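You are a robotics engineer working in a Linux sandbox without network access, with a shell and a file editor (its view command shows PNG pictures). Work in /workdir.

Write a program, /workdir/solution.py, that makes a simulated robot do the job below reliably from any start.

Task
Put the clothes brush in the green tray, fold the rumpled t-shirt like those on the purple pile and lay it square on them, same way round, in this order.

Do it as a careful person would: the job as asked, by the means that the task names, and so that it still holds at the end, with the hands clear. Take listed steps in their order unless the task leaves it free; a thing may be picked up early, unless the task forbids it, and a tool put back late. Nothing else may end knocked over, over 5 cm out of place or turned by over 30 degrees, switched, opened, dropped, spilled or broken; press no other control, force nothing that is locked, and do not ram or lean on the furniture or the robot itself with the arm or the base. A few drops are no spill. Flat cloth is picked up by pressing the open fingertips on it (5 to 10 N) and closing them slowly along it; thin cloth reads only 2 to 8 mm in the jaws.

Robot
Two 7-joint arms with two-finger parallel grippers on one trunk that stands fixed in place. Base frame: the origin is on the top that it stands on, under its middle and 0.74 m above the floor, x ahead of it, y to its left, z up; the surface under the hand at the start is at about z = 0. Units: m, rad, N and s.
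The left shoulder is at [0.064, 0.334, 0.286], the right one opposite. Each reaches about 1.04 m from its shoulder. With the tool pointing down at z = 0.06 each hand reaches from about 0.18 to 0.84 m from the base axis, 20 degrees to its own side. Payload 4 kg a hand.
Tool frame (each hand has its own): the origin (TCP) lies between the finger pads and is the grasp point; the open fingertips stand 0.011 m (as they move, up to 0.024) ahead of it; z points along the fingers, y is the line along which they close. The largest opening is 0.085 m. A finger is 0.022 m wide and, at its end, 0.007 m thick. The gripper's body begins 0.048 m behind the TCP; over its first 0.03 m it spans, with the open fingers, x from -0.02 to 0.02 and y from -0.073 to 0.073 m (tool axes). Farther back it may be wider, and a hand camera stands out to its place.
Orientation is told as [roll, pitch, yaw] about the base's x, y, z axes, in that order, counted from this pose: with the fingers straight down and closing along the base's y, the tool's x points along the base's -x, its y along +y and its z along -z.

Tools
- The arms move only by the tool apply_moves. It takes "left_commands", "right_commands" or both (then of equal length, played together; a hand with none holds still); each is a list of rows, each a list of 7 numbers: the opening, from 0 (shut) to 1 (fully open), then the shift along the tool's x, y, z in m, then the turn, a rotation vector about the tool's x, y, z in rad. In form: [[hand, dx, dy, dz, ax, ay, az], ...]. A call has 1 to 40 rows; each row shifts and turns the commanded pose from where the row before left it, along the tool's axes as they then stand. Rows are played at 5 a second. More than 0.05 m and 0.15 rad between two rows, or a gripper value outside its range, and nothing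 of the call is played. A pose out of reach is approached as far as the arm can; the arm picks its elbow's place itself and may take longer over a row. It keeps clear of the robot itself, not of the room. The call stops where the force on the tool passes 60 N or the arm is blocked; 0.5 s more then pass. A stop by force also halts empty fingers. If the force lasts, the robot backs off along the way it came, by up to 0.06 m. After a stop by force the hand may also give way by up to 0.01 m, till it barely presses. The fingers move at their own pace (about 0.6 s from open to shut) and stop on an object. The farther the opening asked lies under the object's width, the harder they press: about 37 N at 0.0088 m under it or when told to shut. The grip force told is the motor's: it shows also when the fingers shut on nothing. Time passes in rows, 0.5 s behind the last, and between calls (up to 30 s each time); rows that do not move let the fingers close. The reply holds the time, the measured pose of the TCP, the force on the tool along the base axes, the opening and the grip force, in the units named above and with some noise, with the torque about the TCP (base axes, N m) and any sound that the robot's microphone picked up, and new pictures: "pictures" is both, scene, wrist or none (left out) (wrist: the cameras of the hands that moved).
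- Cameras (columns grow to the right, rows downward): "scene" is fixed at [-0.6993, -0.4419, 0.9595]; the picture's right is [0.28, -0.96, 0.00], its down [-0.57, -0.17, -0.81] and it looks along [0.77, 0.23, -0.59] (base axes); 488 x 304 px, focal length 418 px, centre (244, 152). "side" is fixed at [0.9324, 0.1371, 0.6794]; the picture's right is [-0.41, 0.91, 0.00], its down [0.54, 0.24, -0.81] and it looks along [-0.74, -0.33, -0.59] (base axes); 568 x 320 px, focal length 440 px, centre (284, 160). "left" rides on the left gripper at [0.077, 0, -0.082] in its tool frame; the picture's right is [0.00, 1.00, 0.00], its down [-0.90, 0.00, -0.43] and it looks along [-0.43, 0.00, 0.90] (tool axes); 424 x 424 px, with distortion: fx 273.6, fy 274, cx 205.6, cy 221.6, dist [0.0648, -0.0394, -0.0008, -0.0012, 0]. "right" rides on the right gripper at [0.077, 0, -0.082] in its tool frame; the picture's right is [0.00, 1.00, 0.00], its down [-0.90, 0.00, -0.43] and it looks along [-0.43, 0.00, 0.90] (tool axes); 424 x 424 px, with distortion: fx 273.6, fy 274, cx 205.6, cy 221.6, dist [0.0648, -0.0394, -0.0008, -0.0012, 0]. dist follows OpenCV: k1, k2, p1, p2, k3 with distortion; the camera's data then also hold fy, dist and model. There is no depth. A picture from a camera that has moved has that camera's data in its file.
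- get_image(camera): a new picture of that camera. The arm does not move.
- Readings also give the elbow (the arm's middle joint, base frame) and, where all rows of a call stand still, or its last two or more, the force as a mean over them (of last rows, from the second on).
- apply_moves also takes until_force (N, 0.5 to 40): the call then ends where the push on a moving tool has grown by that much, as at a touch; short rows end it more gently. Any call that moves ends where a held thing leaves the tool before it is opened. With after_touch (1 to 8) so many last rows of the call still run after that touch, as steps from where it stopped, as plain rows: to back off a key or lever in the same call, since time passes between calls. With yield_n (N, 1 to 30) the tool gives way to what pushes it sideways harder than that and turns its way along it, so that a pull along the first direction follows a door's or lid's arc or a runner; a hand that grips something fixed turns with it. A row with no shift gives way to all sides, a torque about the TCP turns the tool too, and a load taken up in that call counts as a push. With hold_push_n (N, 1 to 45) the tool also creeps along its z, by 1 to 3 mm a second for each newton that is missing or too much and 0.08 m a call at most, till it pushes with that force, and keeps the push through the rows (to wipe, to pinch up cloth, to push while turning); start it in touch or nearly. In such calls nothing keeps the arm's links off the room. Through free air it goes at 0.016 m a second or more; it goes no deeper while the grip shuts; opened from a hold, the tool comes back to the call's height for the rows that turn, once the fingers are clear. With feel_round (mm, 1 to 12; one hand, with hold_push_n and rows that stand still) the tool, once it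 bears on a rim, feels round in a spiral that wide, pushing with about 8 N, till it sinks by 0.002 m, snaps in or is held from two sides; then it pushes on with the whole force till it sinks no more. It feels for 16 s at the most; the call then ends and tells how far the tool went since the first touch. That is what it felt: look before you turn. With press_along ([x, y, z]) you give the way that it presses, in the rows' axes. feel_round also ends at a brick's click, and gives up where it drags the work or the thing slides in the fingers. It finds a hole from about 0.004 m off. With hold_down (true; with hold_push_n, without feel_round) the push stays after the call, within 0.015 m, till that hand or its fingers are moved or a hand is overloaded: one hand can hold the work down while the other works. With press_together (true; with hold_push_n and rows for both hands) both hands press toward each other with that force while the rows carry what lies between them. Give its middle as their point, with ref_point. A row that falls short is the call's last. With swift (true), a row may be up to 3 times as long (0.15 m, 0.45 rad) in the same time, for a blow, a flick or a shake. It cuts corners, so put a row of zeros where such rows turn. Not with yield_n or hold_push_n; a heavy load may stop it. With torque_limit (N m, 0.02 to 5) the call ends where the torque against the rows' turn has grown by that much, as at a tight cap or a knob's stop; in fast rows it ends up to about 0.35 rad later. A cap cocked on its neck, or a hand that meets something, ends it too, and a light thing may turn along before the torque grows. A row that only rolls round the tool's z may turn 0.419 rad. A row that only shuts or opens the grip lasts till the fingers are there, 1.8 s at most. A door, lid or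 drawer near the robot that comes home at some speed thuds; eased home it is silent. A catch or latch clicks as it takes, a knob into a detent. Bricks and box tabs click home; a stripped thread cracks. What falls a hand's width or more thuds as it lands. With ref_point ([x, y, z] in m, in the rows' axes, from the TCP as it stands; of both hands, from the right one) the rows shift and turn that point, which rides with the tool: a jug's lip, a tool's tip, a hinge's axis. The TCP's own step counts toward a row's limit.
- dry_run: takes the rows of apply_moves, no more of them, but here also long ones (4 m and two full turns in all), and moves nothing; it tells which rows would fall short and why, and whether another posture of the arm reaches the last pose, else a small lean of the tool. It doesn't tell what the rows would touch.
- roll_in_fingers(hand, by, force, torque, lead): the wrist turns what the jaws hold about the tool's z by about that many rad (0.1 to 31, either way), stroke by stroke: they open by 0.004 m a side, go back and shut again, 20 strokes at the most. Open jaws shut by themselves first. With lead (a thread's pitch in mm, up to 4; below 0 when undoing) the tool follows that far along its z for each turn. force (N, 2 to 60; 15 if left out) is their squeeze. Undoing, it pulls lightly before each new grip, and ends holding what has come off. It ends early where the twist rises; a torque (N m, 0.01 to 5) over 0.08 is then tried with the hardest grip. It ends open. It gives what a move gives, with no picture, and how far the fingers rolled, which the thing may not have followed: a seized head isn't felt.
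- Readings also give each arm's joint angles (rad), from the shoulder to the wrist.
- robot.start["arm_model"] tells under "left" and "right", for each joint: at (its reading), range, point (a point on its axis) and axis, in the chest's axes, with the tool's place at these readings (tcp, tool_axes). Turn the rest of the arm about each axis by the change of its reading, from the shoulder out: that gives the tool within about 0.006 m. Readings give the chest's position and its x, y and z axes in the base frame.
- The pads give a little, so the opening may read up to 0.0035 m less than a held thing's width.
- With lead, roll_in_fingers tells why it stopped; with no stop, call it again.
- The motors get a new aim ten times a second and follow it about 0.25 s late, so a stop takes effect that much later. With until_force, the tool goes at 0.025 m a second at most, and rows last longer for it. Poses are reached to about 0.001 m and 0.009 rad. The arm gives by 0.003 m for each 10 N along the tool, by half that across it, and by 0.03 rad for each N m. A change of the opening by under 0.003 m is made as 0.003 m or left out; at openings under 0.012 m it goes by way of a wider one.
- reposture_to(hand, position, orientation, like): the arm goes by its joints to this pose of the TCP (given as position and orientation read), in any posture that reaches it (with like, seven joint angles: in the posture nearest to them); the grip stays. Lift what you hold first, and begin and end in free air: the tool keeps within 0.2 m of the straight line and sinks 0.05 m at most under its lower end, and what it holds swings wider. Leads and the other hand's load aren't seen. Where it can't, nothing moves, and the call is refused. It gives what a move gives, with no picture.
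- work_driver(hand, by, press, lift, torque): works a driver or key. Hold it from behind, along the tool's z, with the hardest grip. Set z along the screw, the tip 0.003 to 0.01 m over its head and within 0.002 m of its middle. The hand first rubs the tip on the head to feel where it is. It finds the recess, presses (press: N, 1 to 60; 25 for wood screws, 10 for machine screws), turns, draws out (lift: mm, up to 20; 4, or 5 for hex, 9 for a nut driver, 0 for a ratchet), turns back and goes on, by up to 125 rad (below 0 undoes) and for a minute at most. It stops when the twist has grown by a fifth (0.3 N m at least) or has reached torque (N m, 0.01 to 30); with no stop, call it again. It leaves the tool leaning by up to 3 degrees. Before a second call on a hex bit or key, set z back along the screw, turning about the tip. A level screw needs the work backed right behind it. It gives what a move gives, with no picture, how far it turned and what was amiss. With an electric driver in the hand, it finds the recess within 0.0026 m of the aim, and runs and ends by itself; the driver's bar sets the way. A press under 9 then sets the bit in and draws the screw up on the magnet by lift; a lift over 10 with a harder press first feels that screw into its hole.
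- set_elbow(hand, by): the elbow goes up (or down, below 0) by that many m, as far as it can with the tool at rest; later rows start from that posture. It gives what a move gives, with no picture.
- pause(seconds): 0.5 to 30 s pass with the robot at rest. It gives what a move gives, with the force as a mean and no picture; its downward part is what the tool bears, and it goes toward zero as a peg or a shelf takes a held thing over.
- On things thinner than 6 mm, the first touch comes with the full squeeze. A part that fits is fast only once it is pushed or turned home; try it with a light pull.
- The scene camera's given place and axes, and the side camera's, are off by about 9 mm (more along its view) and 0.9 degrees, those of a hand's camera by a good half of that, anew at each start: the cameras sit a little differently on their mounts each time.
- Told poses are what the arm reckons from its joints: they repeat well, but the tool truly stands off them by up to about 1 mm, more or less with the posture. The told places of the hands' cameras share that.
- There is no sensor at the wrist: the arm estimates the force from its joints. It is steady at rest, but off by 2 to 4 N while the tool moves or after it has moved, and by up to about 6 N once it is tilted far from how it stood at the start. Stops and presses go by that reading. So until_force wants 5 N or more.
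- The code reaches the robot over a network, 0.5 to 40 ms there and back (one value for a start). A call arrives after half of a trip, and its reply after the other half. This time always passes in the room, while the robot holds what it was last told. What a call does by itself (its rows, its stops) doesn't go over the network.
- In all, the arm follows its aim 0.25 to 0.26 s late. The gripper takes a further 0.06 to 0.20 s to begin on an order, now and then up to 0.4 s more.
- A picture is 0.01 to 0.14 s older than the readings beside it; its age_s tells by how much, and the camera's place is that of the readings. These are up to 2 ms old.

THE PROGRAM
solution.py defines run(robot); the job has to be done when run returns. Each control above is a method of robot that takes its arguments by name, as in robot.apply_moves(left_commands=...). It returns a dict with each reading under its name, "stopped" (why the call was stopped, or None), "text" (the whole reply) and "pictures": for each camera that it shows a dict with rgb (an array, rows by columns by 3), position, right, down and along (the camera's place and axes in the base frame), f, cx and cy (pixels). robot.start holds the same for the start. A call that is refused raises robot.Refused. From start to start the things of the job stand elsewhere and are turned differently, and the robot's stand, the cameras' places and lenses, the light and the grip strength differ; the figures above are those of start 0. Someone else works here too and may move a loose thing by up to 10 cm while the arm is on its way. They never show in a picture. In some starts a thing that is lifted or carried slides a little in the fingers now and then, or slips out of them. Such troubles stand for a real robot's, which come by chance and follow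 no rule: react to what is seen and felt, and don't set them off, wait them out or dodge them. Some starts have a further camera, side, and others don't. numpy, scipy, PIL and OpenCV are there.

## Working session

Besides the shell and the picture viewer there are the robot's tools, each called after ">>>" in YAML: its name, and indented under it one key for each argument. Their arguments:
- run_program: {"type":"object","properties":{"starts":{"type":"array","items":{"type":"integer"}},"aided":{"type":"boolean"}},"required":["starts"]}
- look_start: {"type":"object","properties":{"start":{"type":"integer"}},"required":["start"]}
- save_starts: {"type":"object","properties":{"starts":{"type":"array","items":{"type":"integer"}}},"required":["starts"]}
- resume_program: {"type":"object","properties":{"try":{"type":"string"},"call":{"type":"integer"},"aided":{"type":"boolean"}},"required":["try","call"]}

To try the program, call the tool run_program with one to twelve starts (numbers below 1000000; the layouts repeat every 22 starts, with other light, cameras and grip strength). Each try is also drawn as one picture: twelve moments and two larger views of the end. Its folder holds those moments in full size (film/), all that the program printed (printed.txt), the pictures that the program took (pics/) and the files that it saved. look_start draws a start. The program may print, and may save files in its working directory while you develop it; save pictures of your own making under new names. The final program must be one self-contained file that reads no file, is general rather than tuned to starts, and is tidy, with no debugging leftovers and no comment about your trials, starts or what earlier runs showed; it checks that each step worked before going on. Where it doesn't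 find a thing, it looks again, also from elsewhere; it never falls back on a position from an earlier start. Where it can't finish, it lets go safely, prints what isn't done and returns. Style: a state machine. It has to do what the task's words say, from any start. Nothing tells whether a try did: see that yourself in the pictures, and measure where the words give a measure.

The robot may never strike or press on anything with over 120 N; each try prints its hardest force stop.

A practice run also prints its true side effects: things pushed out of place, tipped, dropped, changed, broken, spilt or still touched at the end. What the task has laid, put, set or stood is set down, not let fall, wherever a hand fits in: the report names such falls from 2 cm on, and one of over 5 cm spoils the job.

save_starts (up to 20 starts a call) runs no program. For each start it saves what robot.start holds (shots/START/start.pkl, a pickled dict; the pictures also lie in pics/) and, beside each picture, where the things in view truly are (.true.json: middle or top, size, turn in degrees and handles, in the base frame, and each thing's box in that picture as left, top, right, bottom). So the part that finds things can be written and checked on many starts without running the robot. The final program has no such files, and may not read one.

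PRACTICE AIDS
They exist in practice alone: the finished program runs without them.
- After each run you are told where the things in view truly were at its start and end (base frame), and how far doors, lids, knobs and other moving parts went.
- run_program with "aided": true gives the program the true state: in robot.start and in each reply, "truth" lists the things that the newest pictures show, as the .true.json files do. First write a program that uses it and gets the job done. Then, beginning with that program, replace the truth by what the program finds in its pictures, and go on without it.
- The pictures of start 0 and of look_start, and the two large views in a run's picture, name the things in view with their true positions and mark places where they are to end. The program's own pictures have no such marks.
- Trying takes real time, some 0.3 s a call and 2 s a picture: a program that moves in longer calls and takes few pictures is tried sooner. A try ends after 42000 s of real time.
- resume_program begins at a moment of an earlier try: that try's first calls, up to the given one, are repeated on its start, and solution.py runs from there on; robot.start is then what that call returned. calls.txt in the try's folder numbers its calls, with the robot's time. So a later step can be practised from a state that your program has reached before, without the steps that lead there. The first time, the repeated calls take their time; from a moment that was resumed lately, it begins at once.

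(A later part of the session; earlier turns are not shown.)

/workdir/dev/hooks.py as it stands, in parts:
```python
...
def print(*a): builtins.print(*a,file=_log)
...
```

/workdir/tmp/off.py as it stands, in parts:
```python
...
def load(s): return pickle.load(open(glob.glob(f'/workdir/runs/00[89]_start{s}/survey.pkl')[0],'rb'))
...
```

```bash
cd /workdir && cat dev/x2.py; tail -3 dev/v13.py; cat dev/x_fold.py; cat dev/hooks.py
```

```text
# two-hand half fold and transfer experiments
P=dict(loss=0.006,hopen=0.03,hinset=0.011,hcap=0.07,hendh=0.018,chest=0.215,hx=0.016,sweep=0.03,step=0.025,
       half=1,way=1,sopen=0.046,sinset=0.018,sz=0.002,rock=0.08,sx=0.07,drag=0.025,sendh=0.02,ssweep=0.025,cstep=0.03,slack=0.008,stack=1)
FR=[None]; NR=[0]
def rpic(job,name,marks=(),z=0.004,frame=None,view=None):
    v=view or SHIRTVIEW[0]; centre,up=frame or FR[0]; N=400; size=0.56 if frame is None else 0.34
    t=np.linspace(-size/2,size/2,N); fine=centre+up*(-t[:,None]-1j*t[None,:])
    im=cv2.remap(v.picture['rgb'],*v.pixels(xyz(fine,z)),cv2.INTER_CUBIC)[:,:,::-1].copy(); im=(255*(im/255.)**0.6).astype('u1')
    def px(p): q=(p-centre)/up; return int(round((-q.imag/size+.5)*(N-1))),int(round((-q.real/size+.5)*(N-1)))
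    for a in np.arange(-6,7)*0.05:
        for b in np.arange(-6,7)*0.05: cv2.circle(im,px(centre+up*complex(a,b)),1,(0,255,255) if b else (255,255,0),-1)
    for m in marks: cv2.circle(im,px(m),3,(0,255,0),1)
    cv2.putText(im,'%d %s'%(RUN,name),(3,392),0,0.5,(255,255,255),1); NR[0]+=1; cv2.imwrite('r_%02d.png'%NR[0],im)
def film(self,name):
    for cam in('scene','side'):
        p=self.arms.robot.get_image(camera=cam)['pictures'][cam]
        o=np.array([p['right'],p['down'],p['along']])@((self.arms.pose['left'][0]+self.arms.pose['right'][0])/2-[0,0,0.08]-p['position']); u,v=o[:2]/o[2]*p['f']+[p['cx'],p['cy']]; k=0.45*p['f']/o[2]/400
        im=cv2.warpAffine(p['rgb'][:,:,::-1],np.array([[k,0,u-200*k],[0,k,v-200*k]]),(400,400),flags=cv2.INTER_CUBIC|cv2.WARP_INVERSE_MAP); im=(255*(im/255.)**0.6).astype('u1')
        cv2.putText(im,'%d %s'%(RUN,name),(3,392),0,0.5,(255,255,255),1); NR[0]+=1; cv2.imwrite('f_%s_%02d.png'%(cam,NR[0]),im)
def xpinch(self,plan,opening,out=None,rock=0):
    if plan.cost>=UNFIT: raise SystemError('unfit')
    print('  cost %.2f'%plan.cost,{h:(_v(p[0][1],3),_v(p[0][-2],3),_v(np.arccos(-p[1][:,2,2]),1)) for h,p in plan.paths.items()},'splay',_v(dot(unit(flat(plan.paths['left'][0]-plan.paths['right'][0])),flat(plan.paths['right'][1][:,:,2]-plan.paths['left'][1][:,:,2])),1))
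    self.arms.travel({h:(p[0][0],p[1][0]) for h,p in plan.paths.items()},opening); low={}
    for h,(p,a) in plan.paths.items():
        R=Rotation.from_rotvec(xyz(1j*out*rock,0)).as_matrix() if rock else np.eye(3)
        low[h]=p[1]+TIP*(a[1]-R@a[1])[:,2]+[0,0,rock*opening/2],R@a[1]
    self.arms.trace({h:([p+[0,0,0.03]],[a]) for h,(p,a) in low.items()},0.035)
    self.arms.follow({h:(p+np.outer([.016,.007,0],[0,0,1]),[a]*3) for h,(p,a) in low.items()})
    self.arms.follow({h:(p+np.outer(np.arange(1,6)/5,[0,0,0.002-rock*opening/2]),[a]*5) for h,(p,a) in low.items()},dict.fromkeys(low,np.linspace(opening,0,6)[1:]))
    self.check_grip(low)
def xrelease(self,plan,sweep):
    hs=list(plan.paths); self.arms.set_fingers(hs,0.024)
    if abs(sweep): self.arms.follow(self.arms.straight(dict.fromkeys(hs,xyz(sweep,0.004)),rows=2))
    self.arms.trace({h:([self.arms.pose[h][0]+[0,0,0.04],p[-1]],[a[-2],a[-1]]) for h,(p,a) in plan.paths.items()},0.045)
def arch(start,finish,rise,endh):
    angle=np.linspace(0,np.pi,11); share=(1-np.cos(angle))/2
    return np.column_stack([xyz(start+share*(finish-start),ON_CLOTH+share*(endh-ON_CLOTH)+rise*np.sin(angle)),np.angle(finish-start)+0*angle])
def xfold(self,points,crease,out,opening,cap,endh,name):
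    tracks=[]
    for p in points:
        way=2*dot(out,p-crease)-opening/2-P['loss']; tracks.append(arch(p,p-out*way,min(0.35*way,cap),endh))
    plan=cheapest(make_plan(self.site,dict(zip(hs,tracks)),6.0) for hs in(HANDS,HANDS[::-1]))
    rpic(self,name,[flat(t[k]) for t in tracks for k in(0,-1)])
    xpinch(self,plan,opening); self.carry(plan.part(slice(2,-1)),P['step']); xrelease(self,plan,-out*P['sweep']); self.see_shirt()
def edge_point(cloth,near,out,half=0.011):
    pts=cloth.points[(np.abs(cloth.points-near)<0.06)&(np.abs(cross(out,cloth.points-near))<half)]
    return near+out*(dot(out,pts-near).max()+0.002)
def end_points(c,box,out,inset,side_inset):
    low=c.points[dot(out,c.points-box.centre)>box.length/2-0.06]; lat=cross(out,low-box.centre)
    return [edge_point(c,box.centre+out*(box.length/2-0.03+1j*x),out)-inset*out for x in(lat.min()+side_inset,lat.max()-side_inset)]
def xhalf(self):
    strip=self.measure(1j*self.lie.turn); print('strip %.3f x %.3f'%(strip.length,strip.width)); up=strip.along; out=-up*P['way']
    xfold(self,end_points(self.cloth,strip,out,P['hinset'],P['hx']),strip.centre+up*(strip.length/2-P['chest']),out,P['hopen'],P['hcap'],P['hendh'],'half')
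def xstack(self):
    pk=self.measure(1j*self.lie.turn); print('packet %.3f x %.3f'%(pk.length,pk.width)); out=pk.along*P['way']; pile=self.site.pile
    pts=end_points(self.cloth,pk,out,P['sinset'],P['hx']); mid=np.mean(pts); L=pk.length/2+dot(out,mid-pk.centre); plans=[]
    end=pile.centre+pile.along*(L-pk.length/2)-pile.along*P.get('short',0.0); low=PILE_HEIGHT+P['sendh']; top=PILE_HEIGHT+L+0.03
    for laps in(-1,0,1):
        turn=np.angle(-pile.along/out)+2*np.pi*laps
        if abs(turn)>4.5: continue
        keys=[(mid,P['sz'],0),(mid-out*L*0.3,L*0.6,0),(mid-out*L*0.7,top,0),(end-pile.along*(L+P['drag']),top,turn),(end-pile.along*(L+P['drag']),PILE_HEIGHT+L,turn),(end-pile.along*P['drag'],low+0.008,turn),(end,low,turn)]
        x,y,z,a=through([(c.real,c.imag,*r) for c,*r in keys],[2,2,6,1,4,1]).T
        tracks=[np.column_stack([xyz(x+1j*y+(p-mid)*np.exp(1j*a),z),np.angle(out)+a]) for p in pts]
        plans+=[make_plan(self.site,dict(zip(hs,tracks)),4.0) for hs in(HANDS,HANDS[::-1])]
    plan=cheapest(plans); rpic(self,'stack',pts); xpinch(self,plan,P['sopen'],out,P['rock'])
    for a,b in((2,4),(4,6),(6,13),(13,15),(15,18)):
        self.carry(plan.part(slice(a,b)),P['cstep']); film(self,str(b))
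    xrelease(self,plan,pile.along*P['ssweep']); v=self.eyes.look(pile.corners(0.03),0.5); rpic(self,'end',pile.corners(),0.075,(pile.centre,pile.along),v)
def quick(robot):
    job=Job(robot); job.to_do=job.to_do[1:]; job.site.__dict__.update(SITE); job.site.arrange(Box(0.684+0.386j,np.exp(1j*np.radians(128)),0.229,0.189),Box(0.212-0.170j,np.exp(1j*np.radians(141)),0.212,0.132))
    job.eyes.white=WHITE; job.eyes.squint=SQ; job.expected=0.41+0.18j+0.15*np.exp(1j*np.arange(7))
    job.lie=Lie(0.3242-0.0047j,0.9232-0.3844j); FR[0]=(job.lie.spread(0.2j),1j*job.lie.turn); return job
def experiment(robot):
    job=quick(robot); job.see_shirt()
    try:
        if P['half']: xhalf(job)
        if P['stack']: xstack(job)
        else: rpic(job,'last')
    except Setback as e: print('setback',e); film(job,'fail')
SITE,WHITE,SQ=pickle.load(open('/workdir/tmp/state81.pkl','rb'))
run=experiment
def carry_plan(self,pts,out,keys,steps,fussy=4.0):
    mid=np.mean(pts); plans=[]
    for laps in(-1,0,1):
        ks=[(c,z,t*(keys[-1][2]+2*np.pi*laps)/keys[-1][2]) for c,z,t in keys]
        if abs(ks[-1][2])>4.5: continue
        x,y,z,a=through([(c.real,c.imag,*r) for c,*r in ks],steps).T
        k=np.r_[1,np.full(len(x)-3,1-P['slack']/abs(pts[0]-pts[1])),1-P['slack']/2/abs(pts[0]-pts[1]),1]
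        tracks=[np.column_stack([xyz(x+1j*y+k*(p-mid)*np.exp(1j*a),z),np.angle(out)+a]) for p in pts]
        plans+=[make_plan(self.site,dict(zip(hs,tracks)),fussy) for hs in(HANDS,HANDS[::-1])]
    return cheapest(plans)
def finish(self,plan,steps,films,sweep):
    cuts=np.cumsum(steps)+2; a=2
    for k in films:
        self.carry(plan.part(slice(a,cuts[k])),P['cstep']); a=cuts[k]; film(self,str(k))
    xrelease(self,plan,sweep); pile=self.site.pile; v=self.eyes.look(pile.corners(0.03),0.5); rpic(self,'end',pile.corners(),0.075,(pile.centre,pile.along),v)
def xslay(self):
    st=self.measure(1j*self.lie.turn); out=st.along; pile=self.site.pile; al=pile.along
    pts=end_points(self.cloth,st,out,P['hinset'],P['hx']); mid=np.mean(pts); L=st.length/2+dot(out,mid-st.centre)-0.012
    end=pile.centre+al*(0.114-(st.length/2-dot(out,mid-st.centre))); low=PILE_HEIGHT+P['sendh']; top=PILE_HEIGHT+L+0.015; turn=np.angle(-al/out)
    hem=pile.centre+al*P.get('hemat',0.085); fold=pile.centre-al*0.114; h1=L-abs(hem-fold)
    keys=[(mid,ON_CLOTH,0),(mid-out*L*0.4,L*0.6,0),(mid-out*L*0.7,top,0),(hem+al*0.02,top,turn),(hem,top-0.025,turn),(fold,PILE_HEIGHT+h1,turn),(end-al*0.02,low+0.012,turn),(end,low,turn)]; steps=[3,2,6,1,3,4,1]
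    plan=carry_plan(self,pts,out,keys,steps); rpic(self,'slay',pts); xpinch(self,plan,P['hopen']); finish(self,plan,steps,[0,1,2,4,6],al*P['ssweep'])
def xfoldend(self):
    pk=self.measure(1j*self.lie.turn); out=-pk.along*P['way']; pile=self.site.pile; al=pile.along
    pts=end_points(self.cloth,pk,out,P['sinset'],P['hx']); mid=np.mean(pts); L=pk.length/2+dot(out,mid-pk.centre)
    end=pile.centre-al*(L-pk.length/2-P.get('short',0.0)); low=PILE_HEIGHT+P['sendh']; top=PILE_HEIGHT+L+0.03; turn=np.angle(al/out)
    keys=[(mid,P['sz'],0),(mid-out*L*0.3,L*0.6,0),(mid-out*L*0.7,top,0),(end+al*(L+0.035),top,turn),(end+al*(L+0.035),PILE_HEIGHT+L-P['drag']+0.005,turn),(end+al*(L-0.02),PILE_HEIGHT+L-P['drag'],turn),(end+al*P['drag'],low+0.006,turn),(end,low,turn)]; steps=[2,2,6,1,1,3,2]
    plan=carry_plan(self,pts,out,keys,steps); rpic(self,'foldend',pts); xpinch(self,plan,P['sopen'],out,P['rock']); finish(self,plan,steps,[0,2,3,4,5,6],-al*P['ssweep'])
    keys=[(mid,P['sz'],0),(mid-out*L*0.3,L*0.6,0),(mid-out*L*0.7,top,0),(end+al*(L+0.035),top,turn),(end+al*(L+0.035),PILE_HEIGHT+L-P['drag']+0.005,turn),(end+al*(L-0.02),PILE_HEIGHT+L-P['drag'],turn),(end+al*P['drag'],low+0.006,turn),(end,low,turn)]; steps=[2,2,6,1,1,3,2]
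    plan=carry_plan(self,pts,out,keys,steps); rpic(self,'foldend',pts); xpinch(self,plan,P['sopen'],out,P['rock']); finish(self,plan,steps,[0,2,3,4,5,6],-al*P['ssweep'])
P.update(half=0,sopen=0.044,sinset=0.02,sz=0.001,rock=0.0,hx=0.018,drag=0.045,ssweep=0.0,sendh=0.022); xstack=xfoldend
# fold experiments from a flat state
P=dict(open=0.03,inset=0.011,loss=0.006,frac=0.35,cap=0.06,endh=0.033,sweep=0.03,hopen=0.04,hinset=0.014,hcap=0.06,hendh=0.04,sopen=0.05,sinset=0.012,sz=0.027,steps=4,step=0.025)
FR=[None]; NR=[0]
def rpic(job,name,marks=(),z=0.004,frame=None,view=None):
    v=view or SHIRTVIEW[0]; centre,up=frame or FR[0]; N=400; size=0.56 if frame is None else 0.34
    t=np.linspace(-size/2,size/2,N); fine=centre+up*(-t[:,None]-1j*t[None,:])
    im=cv2.remap(v.picture['rgb'],*v.pixels(xyz(fine,z)),cv2.INTER_CUBIC)[:,:,::-1].copy(); im=(255*(im/255.)**0.6).astype('u1')
    def px(p): q=(p-centre)/up; return int(round((-q.imag/size+.5)*(N-1))),int(round((-q.real/size+.5)*(N-1)))
    for a in np.arange(-6,7)*0.05:
        for b in np.arange(-6,7)*0.05: cv2.circle(im,px(centre+up*complex(a,b)),1,(0,255,255) if b else (255,255,0),-1)
    for m in marks: cv2.circle(im,px(m),3,(0,255,0),1)
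    cv2.putText(im,'%d %s'%(RUN,name),(3,392),0,0.5,(255,255,255),1); NR[0]+=1; cv2.imwrite('r_%02d.png'%NR[0],im)
def xpinch(self,plan,opening,z=None):
    self.pinches+=1; hovers={}
    if plan.cost>=UNFIT: raise SystemError('unfit')
    for hand,(yaw,lean) in plan.wrists.items():
        tips=0.021*np.cos(abs(lean))+0.011*np.sin(abs(lean))+0.002+((z or 0.023)-0.023); hovers[hand]=xyz(flat(plan.tracks[hand][0]),tips+HOVER),tool_axes(yaw,lean)
        print('  plan',hand,_c(flat(plan.tracks[hand][0])),'->',_c(flat(plan.tracks[hand][-1])),'yaw %.2f lean %.2f cost %.2f'%(yaw,abs(lean),plan.cost))
    self.arms.travel(hovers,opening)
    self.arms.follow({h:(hovers[h][0]-np.outer([.03,.06,.085,.095,.103,.11],[0,0,1]),[hovers[h][1]]*6) for h in hovers})
    self.arms.follow(self.arms.straight(dict.fromkeys(hovers,[0,0,0.002]),rows=5),dict.fromkeys(hovers,np.linspace(opening,0,6)[1:]))
    self.check_grip(hovers)
def xfold(self,grips,crease,ridge,opening,cap,endh,name):
    tracks=[]; fw=[]
    for g in grips:
        out=unit(g.point-mirror(g.point,crease,ridge)); depth=dot(out,g.point-crease); way=2*depth-opening/2-P['loss']; fw.append(-out)
        tracks.append(fold_track(g.point,g.point-out*way,min(P['frac']*way,cap),endh))
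    ways=[HANDS,HANDS[::-1]] if len(grips)==2 else [[h] for h in HANDS]
    plan=cheapest(make_plan(self.site,dict(zip(hs,grips)),dict(zip(hs,tracks))) for hs in ways)
    rpic(self,name,[flat(t[k]) for t in tracks for k in(0,-1)])
    xpinch(self,plan,opening); self.carry(plan.tracks,P['step']); hs=list(plan.tracks)
    self.arms.set_fingers(hs,0.024)
    if P['sweep']: self.arms.follow(self.arms.straight(dict.fromkeys(hs,xyz(fw[0]*P['sweep'],0.004)),rows=2))
    self.arms.rise(hs); self.see_shirt()
def edge_point(cloth,near,out,half=0.011):
    pts=cloth.points[(np.abs(cloth.points-near)<0.06)&(np.abs(cross(out,cloth.points-near))<half)]
    return near+out*(dot(out,pts-near).max()+0.002)
def xside(self,side,crease,ridge):
    c,lie=self.cloth,self.lie; out=side*lie.turn; up=1j*lie.turn
    hem=edge_point(c,edge_point(c,lie.spread(side*0.12+0.02j),-up)+0.02*up+0.02*out,out)
    near=c.points[np.abs(c.points-lie.spread(sided(SLEEVE,side)))<0.07]; tip=c.extreme(near,out); tip=edge_point(c,tip-0.008*up,out,0.006)
    xfold(self,[Grip(hem-P['inset']*out,out,6.0),Grip(tip-(P['inset']+0.005)*out,out,6.0)],crease,ridge,P['open'],P['cap'],P['endh'],'side')
def xhalf(self):
    strip=self.measure(1j*self.lie.turn); print('strip %.3f x %.3f'%(strip.length,strip.width)); up=strip.along
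    hem=edge_point(self.cloth,strip.centre-up*(strip.length/2-0.02),-up)
    xfold(self,[Grip(hem+P['hinset']*up,up,6.0)],strip.centre+up*(strip.length/2-0.222),1j*up,P['hopen'],P['hcap'],P['hendh'],'half')
    self.packet=self.measure(up); print('packet %.3f x %.3f'%(self.packet.length,self.packet.width))
def xstack(self):
    global STACK_INSET
    STACK_INSET=P['sinset']; plan=plan_stack(self.site,self.packet,self.site.pile); rpic(self,'stack',[flat(t[0]) for t in plan.tracks.values()])
    xpinch(self,plan,P['sopen'],P['sz']); self.carry(plan.tracks,0.04); self.release(list(plan.tracks))
    pile=self.site.pile; v=self.eyes.look(pile.corners(0.03),0.5); rpic(self,'end',pile.corners(),0.07,(pile.centre,pile.along),v)
def begin(robot):
    job=Job(robot); job.to_do=job.to_do[1:]; views=job.eyes.survey(); job.site.chart(views); w=job.site.within()
    pile,_=find_pile(sorted(views,key=lambda v:abs(flat(v.position)-PILE0)),PILE0,0.02); job.site.arrange(pile,find_tray(views,w))
    job.expected=GRID[job.shirt_in(views)[0]]; return job
def experiment(robot):
    job=begin(robot); job.see_shirt(); job.lie,_=fit_lie(job.cloth.mask,False); lie=job.lie; FR[0]=(lie.spread(0.2j),1j*lie.turn)
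    try:
        for side in (-1,1): xside(job,side,lie.spread(side*0.086),lie.turn*unit(1j*0.4+side*0.006))
        if P['steps']>2: xhalf(job)
        if P['steps']>3: xstack(job)
        else: rpic(job,'last')
    except Setback as e: print('setback',e); job.let_go(); job.see_shirt(); rpic(job,'failed')
run=experiment
PILE0=0.687+0.389j
P.update(hands=2,chest=0.2,hx=0.068,film=True,lift=0.26,hold=0.225,pause=1.0)
def xhalf(self):
    strip=self.measure(1j*self.lie.turn); print('strip %.3f x %.3f'%(strip.length,strip.width)); up=strip.along
    c=self.cloth; low=c.points[dot(up,c.points-strip.centre)<-strip.length/2+0.04]; lat=cross(up,low-strip.centre)
    xs=[(lat.min()+lat.max())/2] if P['hands']==1 else [lat.min()+0.014,lat.max()-0.014]
    hems=[edge_point(c,strip.centre-up*(strip.length/2-0.02)+1j*up*x,-up) for x in xs]
    xfold(self,[Grip(h+P['hinset']*up,up,6.0) for h in hems],strip.centre+up*(strip.length/2-P['chest']),1j*up,P['hopen'],P['hcap'],P['hendh'],'half')
    self.packet=self.measure(up); print('packet %.3f x %.3f'%(self.packet.length,self.packet.width))
def film(self,name):
    for cam in('scene','side'):
        p=self.arms.robot.get_image(camera=cam)['pictures'][cam]; h=[h for h in HANDS if self.arms.holds(h)] or self.last_h; self.last_h=h
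        o=np.array([p['right'],p['down'],p['along']])@(self.arms.pose[h[0]][0]-[0,0,0.1]-p['position']); u,v=o[:2]/o[2]*p['f']+[p['cx'],p['cy']]; k=0.45*p['f']/o[2]/400
        im=cv2.warpAffine(p['rgb'][:,:,::-1],np.array([[k,0,u-200*k],[0,k,v-200*k]]),(400,400),flags=cv2.INTER_CUBIC|cv2.WARP_INVERSE_MAP); im=(255*(im/255.)**0.6).astype('u1')
        cv2.putText(im,'%d %s'%(RUN,name),(3,392),0,0.5,(255,255,255),1); NR[0]+=1; cv2.imwrite('f_%s_%02d.png'%(cam,NR[0]),im)
def xstack(self):
    global STACK_INSET
    STACK_INSET=P['sinset']; pile=self.site.pile; plan=plan_stack(self.site,self.packet,pile); rpic(self,'stack',[flat(t[0]) for t in plan.tracks.values()])
    (h,t),=plan.tracks.items(); t=t.copy(); t[:,:2]+=np.minimum(np.arange(len(t))/18,1)[:,None]*xyz(pile.centre-0.108*pile.along-flat(t[-1]),0)[:2]
    xpinch(self,plan,P['sopen'],P['sz'])
    for a,b in((0,7),(6,13),(12,19),(18,28),(27,34),(33,43)):
        self.carry({h:t[a:b]},0.025)
        if a==12: self.arms.follow(self.arms.straight({h:np.zeros(3)},rows=5))
        film(self,str(b))
    self.release([h]); v=self.eyes.look(pile.corners(0.03),0.5); rpic(self,'end',pile.corners(),0.07,(pile.centre,pile.along),v)
def quick(robot,L=15):
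    job=Job(robot); job.to_do=job.to_do[1:]; job.site.__dict__.update(SITE); job.site.arrange(Box(0.684+0.386j,np.exp(1j*np.radians(128)),0.229,0.189),Box(0.212-0.170j,np.exp(1j*np.radians(141)),0.212,0.132))
    job.eyes.white=WHITE; job.eyes.squint=SQ; job.expected=0.41+0.18j+0.15*np.exp(1j*np.arange(7))
    job.lie=Lie(0.3242-0.0047j,0.9232-0.3844j); FR[0]=(job.lie.spread(0.2j),1j*job.lie.turn); return job
def experiment2(robot):
    job=quick(robot); job.see_shirt()
    try:
        if P.get('half',1): xhalf(job)
        else: job.packet=job.measure(1j*job.lie.turn)
        if P['steps']>3: xstack(job)
        else: rpic(job,'last')
    except Setback as e: print('setback',e); job.let_go()
SITE,WHITE,SQ=pickle.load(open('/workdir/tmp/state81.pkl','rb'))
run=experiment2


# ============================================================ development hooks (not in the final program)
import builtins,re,os,pickle,time
_log=open('log.txt','a',buffering=1)
def print(*a): builtins.print(*a,file=_log)
START=int((re.findall(r'start(\d+)',os.getcwd()) or ['0'])[-1])
def _v(a,n): return '['+' '.join('%.*f'%(n,x) for x in a)+']'
def _c(z): return '(%.3f,%.3f)'%(np.real(z),np.imag(z))
_send=Arms.send
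def send(self,commands,options):
    t0=self.reply['t']; w=time.time(); m=_send(self,commands,options); r=self.reply
    print('   t%.1f +%.1f r%.0f n%d'%(r['t'],r['t']-t0,time.time()-w,len(next(iter(commands.values())))),*[k[:5] for k,v in options.items() if v],*['%s %s F%s w%.1f dq%s'%(h[0],_v(r[h+'_position'],3),_v(r[h+'_ft_force'],0),1e3*r[h+'_grip_width'],_v((self.joints(h)-posture(h,*self.measured(h))[0])[[0,2,4]],1)) for h in HANDS if h+'_commands' in commands],'miss %.0f'%(1e3*m) if m>0.008 else '',(r['stopped'] or '').split(';')[0][:110])
    extra=[l for l in r['text'].split('\n') if l and not l.startswith(('t:','left_','right_','chest','stopped')) and 'joints allow' not in l]
    if extra: print('      !',' | '.join(extra)[:400])
    return m
Arms.send=send
class Spy:
    def __init__(s,r): s.r=r
    def __getattr__(s,k): return getattr(s.r,k)
    def reposture_to(s,**k):
        w=time.time()
        try: r=s.r.reposture_to(**k)
        except s.r.Refused as e: print('      ! reposture refused',k['hand'],_v(k['position'],2),str(e)[:200]); raise
        print('   t%.1f r%.0f repost'%(r['t'],time.time()-w),k['hand'][0],_v(r[k['hand']+'_position'],3),'dq %.2f'%np.abs(np.array(r[k['hand']+'_joint angles'])-k['like']).max(),r['stopped'] or ''); return r
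_init=Job.__init__
def __init__(self,robot): _init(self,Spy(robot))
Job.__init__=__init__
RUN=int((re.findall(r'runs/(\d+)_',os.getcwd()) or ['0'])[-1])
_look=Eyes.look; LAST=[]
def look(self,points,height=0.66,unlike=()):
    v=_look(self,points,height,unlike); LAST.append(v); del LAST[:-3]; return v
Eyes.look=look
_sq=squint_between
def squint_between(a,b): s=_sq(a,b); print('squint',_c(s*1e3)); return s
NIMG=[0]
def picture(job,name,z=0.004,lines=(),dots=(),centre=None,view=None):
    v=view or LAST[-1]; im=v.from_above(z,v.picture['rgb'])[:,:,::-1]; K=2
    c=job.cloth.middle if centre is None else centre; i,j=cell(c); i=int(np.clip(i,90,309)); j=int(np.clip(j,90,459))
    fine=GRID[i-90,j-90]+CELL/K*(np.arange(180*K)[:,None]+1j*np.arange(180*K))
    im=cv2.remap(v.picture['rgb'],*v.pixels(xyz(fine,z)),cv2.INTER_CUBIC)[:,:,::-1].copy()
    def px(p): q=(np.atleast_1d(p)-fine[0,0])/CELL*K; return np.int32(np.round(np.stack([q.imag,q.real],-1)))
    for l,col in lines: cv2.polylines(im,[px(l)],False,col,1)
    for d,col in dots: cv2.circle(im,px(d)[0].tolist(),3,col,1)
    im=np.ascontiguousarray(im[::-1,::-1]); cv2.putText(im,'%d %s'%(START,name),(3,352),0,0.45,(255,255,255),1)
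    NIMG[0]+=1; cv2.imwrite('d_%02d.png'%NIMG[0],im); print('picture',NIMG[0],name)
_pinch=Job.pinch
def pinch(self,plan,thick=False):
    lines=[]; dots=[]
    if plan.tracks:
        for h,t in plan.tracks.items():
            col=(0,255,0) if h=='left' else (0,128,255); y,l=plan.wrists[h]; p=flat(t[0]); lines+=[(p+np.array([-0.021j,0.021j])*np.exp(1j*y),col)]; dots+=[(flat(t[-1]),col)]
            print('  plan',h,_c(p),'->',_c(flat(t[-1])),'yaw %.2f lean %.2f cost %.2f'%(y,abs(l),plan.cost))
    if STATE[0] in('spread','fold_side'): lines.append((self.lie.place(spaced(OUTLINE,150)),(0,200,200)))
    picture(self,STATE[0]+' %.1f'%plan.cost,lines=lines,dots=dots,view=SHIRTVIEW[0])
    _pinch(self,plan,thick)
Job.pinch=pinch
SHIRTVIEW=[None]; _see=Job.see_shirt
def see_shirt(self):
    n=[0]; first=[]; old=self.eyes.look
    def l(*a,**k): v=old(*a,**k); first.append(v); return v
    self.eyes.look=l
    try: c=_see(self)
    finally: del self.eyes.look
    SHIRTVIEW[0]=first[0]; b=Box.around(c.mask); print('shirt area %.4f box %.3f x %.3f print %.4f views %d'%(area(c.mask),b.length,b.width,area(c.emblem),len(first)),_c(c.middle))
    pickle.dump((np.packbits(c.mask),np.packbits(c.emblem),self.site.pile.__dict__,self.site.tray.__dict__),open('m_%02d.pkl'%(NIMG[0]+1),'wb')); return c
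Job.see_shirt=see_shirt
_fit=fit_lie
def fit_lie(mask,creased,near=None):
    l,c=_fit(mask,creased,near); print('  fit',creased,'%.1f'%(1e3*c),*(['crease at hem/shoulder %.0f %.0f'%tuple(1e3*l.depth(l.spread(y)) for y in(0,0.39j))] if near else [])); return l,c
STATE=['']
def _wrap(name):
    f=getattr(Job,name)
    def g(self):
        STATE[0]=name; print('==',name,'t',self.arms.reply['t']); return f(self)
    g.__name__=name; setattr(Job,name,g)
_arr=Site.arrange
def arrange(self,pile,tray): print('  pile',_c(pile.centre),'%.0f'%np.degrees(np.angle(pile.along)),'tray',_c(tray.centre)); _arr(self,pile,tray)
Site.arrange=arrange
def finish_hooks():
    for n in [n for n in 'survey take_brush place_brush check_brush inspect draw_out open_strip spread fold_side fold_half stack check_stack adjust'.split() if hasattr(Job,n)]: _wrap(n)
```

```bash
cd /workdir && cat dev/mock.py dev/seq.py dev/lg.sh dev/mont.py dev/xm.py
```

```text
# geometric stand-in for robot and cloth: checks logic, row limits, reach and clearances
import sys,os,pickle,json,copy,glob,builtins,traceback
s=int(sys.argv[1]); d=f'/workdir/tmp/m_start{s}'; os.makedirs(d,exist_ok=True); os.chdir(d)
for f in glob.glob('*'): os.remove(f)
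sys.path.insert(0,'/workdir'); import importlib.util
spec=importlib.util.spec_from_file_location('sol','/workdir/solution.py'); sol=importlib.util.module_from_spec(spec); sys.modules['sol']=sol; spec.loader.exec_module(sol); globals().update({k:v for k,v in vars(sol).items() if not k.startswith('__')})
rng=np.random.default_rng(s); L=s%22; SLIP=float(os.environ.get('SLIP',0))
S=pickle.load(open('/workdir/tmp/sites_plain.pkl','rb'))[L]
class Mock:
    class Refused(Exception): pass
    def __init__(m):
        m.start=pickle.load(open(f'/workdir/shots/{L}/start.pkl','rb')); m.st={k:v for k,v in m.start.items() if k!='pictures'}; m.st['text']=''
        m.p={h:np.array(m.st[h+'_position']) for h in HANDS}; m.R={h:Rotation.from_euler('xyz',m.st[h+'_orientation']).as_matrix()@POINTING_DOWN for h in HANDS}
        m.pile=Box(*S['pile'],0.229,0.189); m.tray=Box(*S['tray'],0.21,0.13); m.brush=Box(*S['brush'],0.15,0.042); m.bz=0.096; m.bh=None
        m.own=GRID[OFF_SHIRT<0]; m.pos=S['heap']+0.12*unit(m.own-MIDDLE)*np.abs(np.sin(m.own.real*17+m.own.imag*11))*(0.8+0.2*np.cos(3*np.angle(m.own-MIDDLE))); m.face=-np.ones(len(m.own)); m.layer=np.zeros(len(m.own)); m.z=0.004; m.folds=0
        m.held={}; m.path={}; m.sq={h:complex(*rng.normal(0,0.007,2)) for h in HANDS}; print('true squint',{h:np.round(v*1e3,1) for h,v in m.sq.items()})
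        tex=cv2.GaussianBlur(rng.normal(size=GRID.shape),(0,0),2)*20; bg=np.where(S['surface'][...,None],[160,150,130],np.where(S['furniture'][...,None],[110,60,25],[140,105,65]))+tex[...,None]; m.bg=bg.clip(0,255).astype('u1')
        m.print=at(EMBLEM.mask(),m.own)&((m.own.imag<0.268)|(rng.random(len(m.own))<0.35)); m.bad=0
    def apply_moves(m,swift=False,until_force=None,**kw):
        hs=[h for h in HANDS if h+'_commands' in kw]; n=len(kw[hs[0]+'_commands']); assert 0<n<=40 and all(len(kw[h+'_commands'])==n for h in hs); m.st['stopped']=None
        for i in range(n):
            Q={}
            for h in hs:
                r=kw[h+'_commands'][i]; k=3 if swift else 1
                assert 0<=r[0]<=1 and np.linalg.norm(r[1:4])<=0.05*k and np.linalg.norm(r[4:])<=0.15*k,(h,i,r,swift)
                m.p[h]=m.p[h]+m.R[h]@r[1:4]; m.R[h]=m.R[h]@Rotation.from_rotvec(r[4:]).as_matrix()
                q,c=posture(h,m.p[h],m.R[h]); old=np.array(m.st[h+'_joint angles'])*JOINT_SIGNS[h]; q[6]+=2*np.pi*np.round((old[6]-q[6])/2/np.pi)
                if c>1.6 and m.st['t']>3 or abs(q[6])>3.05 or m.p[h][2]<0.02: print('BAD pose',h,np.round(m.p[h],3),np.round(q,2),c); m.bad+=1
                m.st[h+'_joint angles']=q*JOINT_SIGNS[h]; m.grip(h,r[0]*0.085)
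            g=gap_between(*[body(h,np.array(m.st[h+'_joint angles'])*JOINT_SIGNS[h]) for h in HANDS])
            if g<0.01: print('BAD gap',g); m.bad+=1
            if m.held and rng.random()<SLIP and all(m.p[h][2]>0.06 for h in m.held):
                h=list(m.held)[0]; del m.held[h]; m.st[h+'_grip_width']=0.; m.st['stopped']='slip'; m.folds=0; m.pos=flat(m.p[h])+0.1*unit(m.own-MIDDLE)*np.abs(np.sin(m.own.real*17+m.own.imag*11)); break
        for h in hs: m.st[h+'_position']=m.p[h].tolist(); m.st[h+'_orientation']=Rotation.from_matrix(m.R[h]@POINTING_DOWN.T).as_euler('xyz').tolist()
        if m.held and all(m.open[h] for h in m.held): m.drop()
        m.st['t']+=0.5+0.2*n; return dict(m.st)
    def reposture_to(m,hand,position,orientation,like):
        q=np.array(like)*JOINT_SIGNS[hand]; path=np.linspace(np.array(m.st[hand+'_joint angles'])*JOINT_SIGNS[hand],q,12)
        g=gap_between(body(hand,path),body(OTHER[hand],np.array(m.st[OTHER[hand]+'_joint angles'])*JOINT_SIGNS[OTHER[hand]])).min()
        if g<0.005 or abs(q[6])>3.05: print('BAD reposture',g,q); m.bad+=1
        m.p[hand]=np.array(position); m.R[hand]=Rotation.from_euler('xyz',orientation).as_matrix()@POINTING_DOWN
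        m.st.update({hand+'_position':position,hand+'_orientation':orientation,hand+'_joint angles':like,'stopped':None}); m.st['t']+=3; return dict(m.st)
    open={}
    def grip(m,h,w):
        p=m.p[h]; was=m.st[h+'_grip_width']; m.open[h]=w>0.02; yaw=np.angle(flat(m.R[h][:,1]))
        if m.bh==h:
            m.brush=replace(m.brush,centre=flat(p),along=1j*np.exp(1j*yaw)); m.bz=p[2]+0.009
            if w>0.045: m.bh=None; m.bz=0.038
            else: w=0.0416
        elif w<0.04<was and abs(flat(p)-m.brush.centre)<0.02 and abs(p[2]-m.bz)<0.02: m.bh=h; w=0.0416
        if w<0.003:
            k=np.abs(m.pos-flat(p))<0.012
            if h not in m.held and p[2]<0.06+m.z and k.any() and was>0.003: m.held[h]=np.flatnonzero(k)[np.argmin(np.abs(m.pos[k]-flat(p)))]; m.path[h]=[]
            if h in m.held: w=0.004; m.path[h].append((flat(p),p[2],yaw))
        m.st[h+'_grip_width']=w
    def drop(m):
        P={h:np.array(m.path[h]) for h in m.held}; H_=dict(m.held); m.held={}; h=list(P)[0]; a=P[h]; top=a[:,1].real.max(); end=a[-1,0]
        if top<0.045: return
        far=a[np.abs(a[:,0]-end)>0.05]; back=unit(far[-1,0]-end) if len(far) else 1
        if top<0.14:
            mid=np.mean([(p[0,0]+p[-1,0])/2 for p in P.values()]); u=unit(a[0,0]-end); k=dot(u,m.pos-mid)>0
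            m.pos[k]=mirror(m.pos[k],mid,1j*u); m.face[k]*=-1; m.layer[k]=2*m.layer.max()+1-m.layer[k]; m.folds+=1
        elif m.folds>=3:
            turn=np.exp(1j*(a[-1,2]-a[0,2]).real); rel=(m.pos-a[0,0])*turn
            if dot(back,rel.mean())<0: rel=mirror(rel,0,1j*back); m.face*=-1; m.layer*=-1
            m.pos=end+rel; m.z=a[-1,1].real-0.025
        elif len(P)==1:
            r=m.own-m.own[H_[h]]; m.pos=end+back*(np.abs(r)+1j*0.07*np.sin(4*np.angle(r))*np.minimum(np.abs(r)/0.2,1)*np.minimum((np.abs(r).max()-np.abs(r))/0.1+0.2,1)); m.face=np.sign(np.cos(4*np.angle(r))); m.layer=np.angle(r); m.folds=0
        else:
            l,r=m.own[H_['left']],m.own[H_['right']]; A,B=P['left'][-1,0],P['right'][-1,0]; w=(m.own-(l+r)/2)/unit(l-r); E=unit(A-B); sd=np.sign(cross(E,back))
            v=w.imag*np.sign(w.imag.mean()); v=np.where(v.min()>-0.06,v,np.abs(v))
            m.pos=(A+B)/2+E*w.real*np.clip(abs(A-B)/abs(l-r),0,1)+1j*E*sd*v; m.face=sd*np.where(v==w.imag,1,-1); m.layer=np.sign(w.imag); m.folds=0
    def get_image(m,camera):
        R=m.R[camera]; p=dict(m.start['pictures'][camera]); c,sn=np.cos(CAMERA_PITCH),np.sin(CAMERA_PITCH); p.update(position=m.p[camera]+R@CAMERA_IN_TOOL,right=R[:,1],down=R@[-c,0,-sn],along=R@[-sn,0,c])
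        e=m.sq[camera]; al=p['along']+e.real*p['right']-e.imag*p['down']; al/=np.linalg.norm(al); ri=np.cross(p['down'],al); ri/=np.linalg.norm(ri); v=View.__new__(View); v.picture=p; v.position=p['position']; v.axes=np.array([ri,np.cross(al,ri),al])
        K=np.array([[p['f'],0,p['cx']],[0,p['fy'],p['cy']],[0,0,1.]]); n=cv2.undistortPoints(np.stack(np.meshgrid(np.arange(424.),np.arange(424.)),-1).reshape(-1,1,2),K,np.array(p['dist']))[:,0]
        d=np.c_[n,np.ones(len(n))]@v.axes; z=(flat(v.position-d*v.position[2]/np.minimum(d[:,2:],-0.01))-CORNER)/CELL
        im=cv2.remap(m.bg,np.float32(z.imag).reshape(424,424),np.float32(z.real).reshape(424,424),cv2.INTER_LINEAR,borderValue=(140,105,65))
        def px(z,h): return np.int32(np.round(np.stack(v.pixels(xyz(z,h)),-1)*8))
        def vis(z,h): return (xyz(np.mean(z),h)-v.position)@v.axes[2]>0.08
        def prism(z,lo,hi,col):
            for h in np.linspace(lo,hi,6):
                if vis(z,h): cv2.fillPoly(im,[px(spaced(z,60),h)],col,cv2.LINE_AA,3)
        def cloth():
            r=274*0.0032/max(v.position[2]-m.z,0.1)*8; o=np.argsort(m.layer,kind='stable')
            for q,w in zip(px(m.pos[o],m.z).tolist(),(m.print&(m.face>0))[o]): cv2.circle(im,q,int(r),(160,145,135) if w else (75,22,60),-1,8,3)
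        prism(m.tray.corners(),0,0.025,(35,90,35))
        if m.z<0.05: cloth()
        prism(m.pile.centre+m.pile.along*PILE_OUTLINE,0,0.06,(75,22,60)); prism(Box(m.pile.centre-0.06*m.pile.along,m.pile.along,0.02,0.12).corners(),0.06,0.06,(160,145,135))
        if m.z>=0.05: cloth()
        prism(m.brush.corners(),m.bz-0.01,m.bz,(190,125,52))
        p['rgb']=(im+rng.normal(0,2,im.shape)).clip(0,255).astype('u1'); return {'pictures':{camera:p},'stopped':None}
m=Mock()
try: sol.run(m)
except Exception: builtins.print(traceback.format_exc()[-900:])
log=open('log.txt').read().split('\n'); ab={'draw_out':'D','open_strip':'O','spread':'S','fold_side':'F','fold_half':'H','stack':'T'}
own=(m.pos-m.pile.centre)/m.pile.along; neck=own[np.abs(m.own-0.4j)<0.01].mean()
builtins.print(s,'t%.0f'%m.st['t'],'bad',m.bad,' '.join(ab.get(l.split()[2],'?')+l.split()[3] for l in log if l.startswith('picture') and len(l.split())>3),'|',[l[:60] for l in log if ': ' in l and not l.startswith((' ','true'))][:4],log[-2][:20],'neck %.3f %.3f'%(neck.real,neck.imag))
import sys,glob,re
ab={'draw_out':'D','open_strip':'O','spread':'S','fold_side':'F','fold_half':'H','stack':'T','end':'E','adjust':'A'}
for d in sorted(glob.glob(f'/workdir/runs/{sys.argv[1]}_start*')):
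    out=[]; sb=[]
    for l in open(d+'/log.txt'):
        w=l.split()
        if l.startswith('picture'): out.append(ab.get(w[2],w[2])+(w[3] if len(w)>3 else ''))
        elif l.startswith('  fit'): out.append('(%s)'%w[2].split('.')[0])
        elif re.match(r'[a-zA-Z_ ]+: ',l) and not l.startswith((' ','Not')):
            if l[:70].strip() not in sb: sb.append(l[:70].strip())
            out.append('!%d'%sb.index(l[:70].strip()))
    s=' '.join(out); s=re.sub(r'\(\d+\) \((\d+)\) ',r'[\1]',s); s=re.sub(r'\((\d+)\) ',r'(\1)',s)
    print(d.split('start')[1],s[:330],sb)
#!/bin/bash
# lg.sh run start pattern before after
sed -E 's/! (left|right) joints allow[^|]*(\| )?/! /; s/! (left|right) joints allow[^|]*(\| )?/! /' /workdir/runs/$1_start$2/log.txt | grep -v '^ *! *$' | grep -m1 -B$4 -A$5 -E "$3" | sed -E 's/ F\[[^]]*\]//g; s/ r[0-9]+ / /' | cut -c1-${6:-330}
import sys,cv2,numpy as np,os
def mont(files,out,cols=4,w=380,gamma=0.7):
    ims=[]
    for f in files:
        im=cv2.imread(f) if isinstance(f,str) else f
        s=w/max(im.shape[:2]); im=cv2.resize(im,None,fx=s,fy=s,interpolation=cv2.INTER_AREA if s<1 else cv2.INTER_CUBIC)
        im=(255*(im/255.)**gamma).astype('u1')
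        if isinstance(f,str): cv2.putText(im,f.split('/')[-3].split('_',1)[-1]+' '+os.path.basename(f)[:-4] if f.count('/')>2 else f[-30:-4],(3,14),0,0.45,(0,255,255),1)
        ims.append(im)
    rows=[]
    for i in range(0,len(ims),cols):
        r=ims[i:i+cols]; h=max(x.shape[0] for x in r); o=np.zeros((h,w*cols,3),'u1')
        for j,x in enumerate(r): o[:x.shape[0],j*w:j*w+x.shape[1]]=x
        rows.append(o)
    cv2.imwrite(out,np.vstack(rows))
if __name__=='__main__':
    mont(sys.argv[4:],sys.argv[1],int(sys.argv[2]),int(sys.argv[3]))
import glob,cv2,sys
sys.path.insert(0,'/workdir/dev')
from mont import mont
cam=sys.argv[1]; f=[]
for r in sys.argv[2:]:
    d=glob.glob('/workdir/runs/%s*'%r)[0]; R=sorted(glob.glob(d+'/r_*.png')); f+=R[:-1]+sorted(glob.glob(d+'/f_%s*.png'%cam))+R[-1:]
mont([cv2.imread(x) for x in f],'/workdir/tmp/a.png',4,350,1)
```

```bash
cd /workdir && cat tmp/t_close.py tmp/off.py tmp/t_reach.py | cut -c1-260; python3 - <<'E'
import pickle,numpy as np,json,glob
d=pickle.load(open('tmp/close.pkl','rb')); print(len(d),d[:3])
j=json.load(open(sorted(glob.glob('shots/15/pics/*scene.true.json'))[0])); print(str(j)[:1800])
E
```

```text
exec(open('/workdir/tmp/off.py').read())
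site=Site(); site.obstacles=[(np.full(GRID.shape,9.),0.13)]
R=[]
for x in (0.15,0.25,0.35,0.45,0.55,0.65,0.75):
  for y in (0,0.12,0.24,0.36,0.48,0.6):
    c=complex(x,y); row=[]
    for a in np.arange(12)*np.pi/6:
        tr={h:through([[*xyz(c+sg*0.07*np.exp(1j*a),z),a+np.pi/2] for z in(0.002,0.28)],[3]) for h,sg in zip(HANDS,(1,-1))}
        tr={h:np.vstack([t,t[1:2]]) for h,t in tr.items()}
        k=make_plan(site,tr,4.0).cost; row.append(k); R.append((c,a,k))
    print('%.2f %.2f'%(x,y),' '.join('%4.1f'%k if k<UNFIT else '  --' for k in row),flush=True)
pickle.dump(R,open('/workdir/tmp/close.pkl','wb'))
import glob,pickle,json,sys,time
sys.path.insert(0,'/workdir/dev')
from mont import mont
for f in sorted(glob.glob('/workdir/dev/src/[1-5]*.py')): exec(compile(open(f).read(),f,'exec'))
np.set_printoptions(precision=3,suppress=True,linewidth=200)
def load(s): return pickle.load(open(glob.glob(f'/workdir/runs/00[89]_start{s}/survey.pkl')[0],'rb'))
def truth(s):
    T={}
    for c in('scene','side','left','right'):
        for t in json.load(open(f'/workdir/shots/{s}/pics/000_{c}.true.json'))['things']:
            n=t['name']
            if n.startswith('folded') and t['centre'][2]<0.05: continue
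            T.setdefault(n,{}).update(t)
    return T
def toolpose(p):
    y=p['right']; x=-0.902*p['down']-0.431*p['along']; R=np.stack([x,y,np.cross(x,y)],1); return p['position']-R@CAMERA_IN_TOOL,R
def views(s):
    V=load(s); P=[r['pictures'][h] for h,r in V]; white={h:table_colour([p for p,(g,_) in zip(P[:12],V) if g==h]) for h in HANDS}; out=[]
    for i,(h,r) in enumerate(V):
        o=P[i^1] if i<12 else P[0 if h=='right' else 1]
        balls=np.vstack([body(h,posture(h,*toolpose(P[i]))[0])[:9],body(OTHER[h],posture(OTHER[h],*toolpose(o))[0],0.1),MAST_BALLS])
        out.append(View(P[i],balls,0.085,white[h]))
    return out
def px(z): i=(np.asarray(z)-CORNER)/CELL; return np.int32(np.round(np.stack([i.imag,i.real],-1)))
def poly(im,z,col,closed_=True): cv2.polylines(im,[px(z)],closed_,col,1)
def edge(im,m,col): cv2.drawContours(im,cv2.findContours(m.astype('u1'),cv2.RETR_LIST,cv2.CHAIN_APPROX_NONE)[0],-1,col,1)
def up(im): return np.ascontiguousarray(im[::-1,::-1])
PAL=np.array([(0,0,0),(200,200,200),(90,140,170),(140,30,140),(40,160,40),(0,140,255),(120,60,30)],'u1')
exec(open('/workdir/tmp/off.py').read())
SP=pickle.load(open('/workdir/tmp/sites_plain.pkl','rb'))
def mksite(L):
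    S=SP[L]; s=Site(); s.surface=S['surface']; s.obstacles=[(outside(S['furniture']),0.13)]; s.arrange(Box(*S['pile'],0.229,0.189),Box(*S['tray'],0.212,0.132)); return s
if __name__=='__main__':
  g=np.arange(-8,9)*0.17; LE=(g[:,None]+1j*g).ravel(); LE=LE[np.abs(LE)<1.35]
  def opts(site,h,p,z,cl):
    yaw=(np.angle(cl)+np.pi/2+np.array([0,np.pi]))[:,None]+0*LE.real; le=LE+0*yaw; yaw,le=yaw.ravel(),le.ravel()
    q,st=posture(h,xyz(p,z),tool_axes(yaw,le)); b=body(h,q,0.02); gp=site.gap(b[:,:-2]) if 0 else site.gap(b); c=st+ramp(gp,0.015,0.0)+0.5*np.abs(le)**2; k=np.argsort(c)[:120]; return c[k],b[k],le[k]
  for L in range(22):
    site=mksite(L); P=site.pile; out=[]
    for name,a,z in(('Clow',0.095,0.105),('Fhigh',-0.10,0.30),('Flow',-0.10,0.105),('Chigh',0.10,0.30)):
        best=[]
        for sg in(1,-1):
            o=[opts(site,h,P.centre+P.along*(a+0.07j*sg*k),z,P.along) for h,k in zip(HANDS,(1,-1))]
            gp=gap_between(o[0][1][:,None],o[1][1][None]); c=o[0][0][:,None]+o[1][0]+ramp(gp,0.04,0.01); i,j=np.unravel_index(c.argmin(),c.shape); best.append((c.min(),sg,gp[i,j],abs(o[0][2][i]),abs(o[1][2][j])))
        out.append('%s %.1f/%.1f g%.0f l%.1f,%.1f'%(name,best[0][0],best[1][0],1e3*min(best)[2],*min(best)[3:]))
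    print(L,np.round(P.centre,2),'%.0f'%np.degrees(np.angle(P.along)),' | '.join(out))
504 [((0.15+0j), np.float64(0.0), 50.0), ((0.15+0j), np.float64(0.5235987755982988), np.float64(2.5103466910111196)), ((0.15+0j), np.float64(1.0471975511965976), np.float64(3.1462085474527606))]
{'time_s': 0.0, 'things': [{'name': 'clothes brush', 'centre': [0.678, 0.387, 0.079], 'size': [0.042, 0.15, 0.034], 'yaw': 50.0, 'tilt': 0, 'foot_top_z': [0.062, 0.096], 'box': [348, 102, 388, 142]}, {'name': 'green tray', 'top': [0.209, -0.172, 0.004], 'size': [0.118, 0.198], 'yaw': 51.0}, {'name': 'small t-shirt', 'centre': [0.348, 0.197, 0.026], 'corners': [[0.384, 0.086, 0.005], [0.448, 0.192, 0.031], [0.363, 0.331, 0.007], [0.239, 0.16, 0.008]], 'top_z': 0.073, 'own_corners': [[0.342, 0.215, 0.001], [0.316, 0.154, 0.001], [0.299, 0.115, 0.005], [0.368, 0.294, 0.001]], 'lies_open': 0.24, 'neck': [0.255, 0.129, 0.001], 'box': [204, 116, 276, 176]}, {'name': 'folded school t-shirt', 'centre': [0.687, 0.389, 0.052], 'size': [0.189, 0.229, 0.021], 'yaw': 38.0, 'tilt': 0, 'foot_top_z': [0.042, 0.062], 'box': [331, 102, 407, 159]}, {'name': 'green tray', 'centre': [0.209, -0.172, 0.013], 'size': [0.13, 0.21, 0.025], 'yaw': 51.0, 'tilt': 0, 'foot_top_z': [0.0, 0.025], 'box': [109, 184, 177, 268]}, {'name': 'folded school t-shirt', 'centre': [0.694, 0.399, 0.031], 'size': [0.189, 0.229, 0.021], 'yaw': 39.0, 'tilt': 0, 'foot_top_z': [0.018, 0.043], 'box': [331, 117, 407, 163]}, {'name': 'folded school t-shirt', 'centre': [0.688, 0.401, 0.01], 'size': [0.189, 0.229, 0.021], 'yaw': 36.0, 'tilt': 0, 'foot_top_z': [-0.002, 0.022], 'box': [328, 118, 401, 166]}]}
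```

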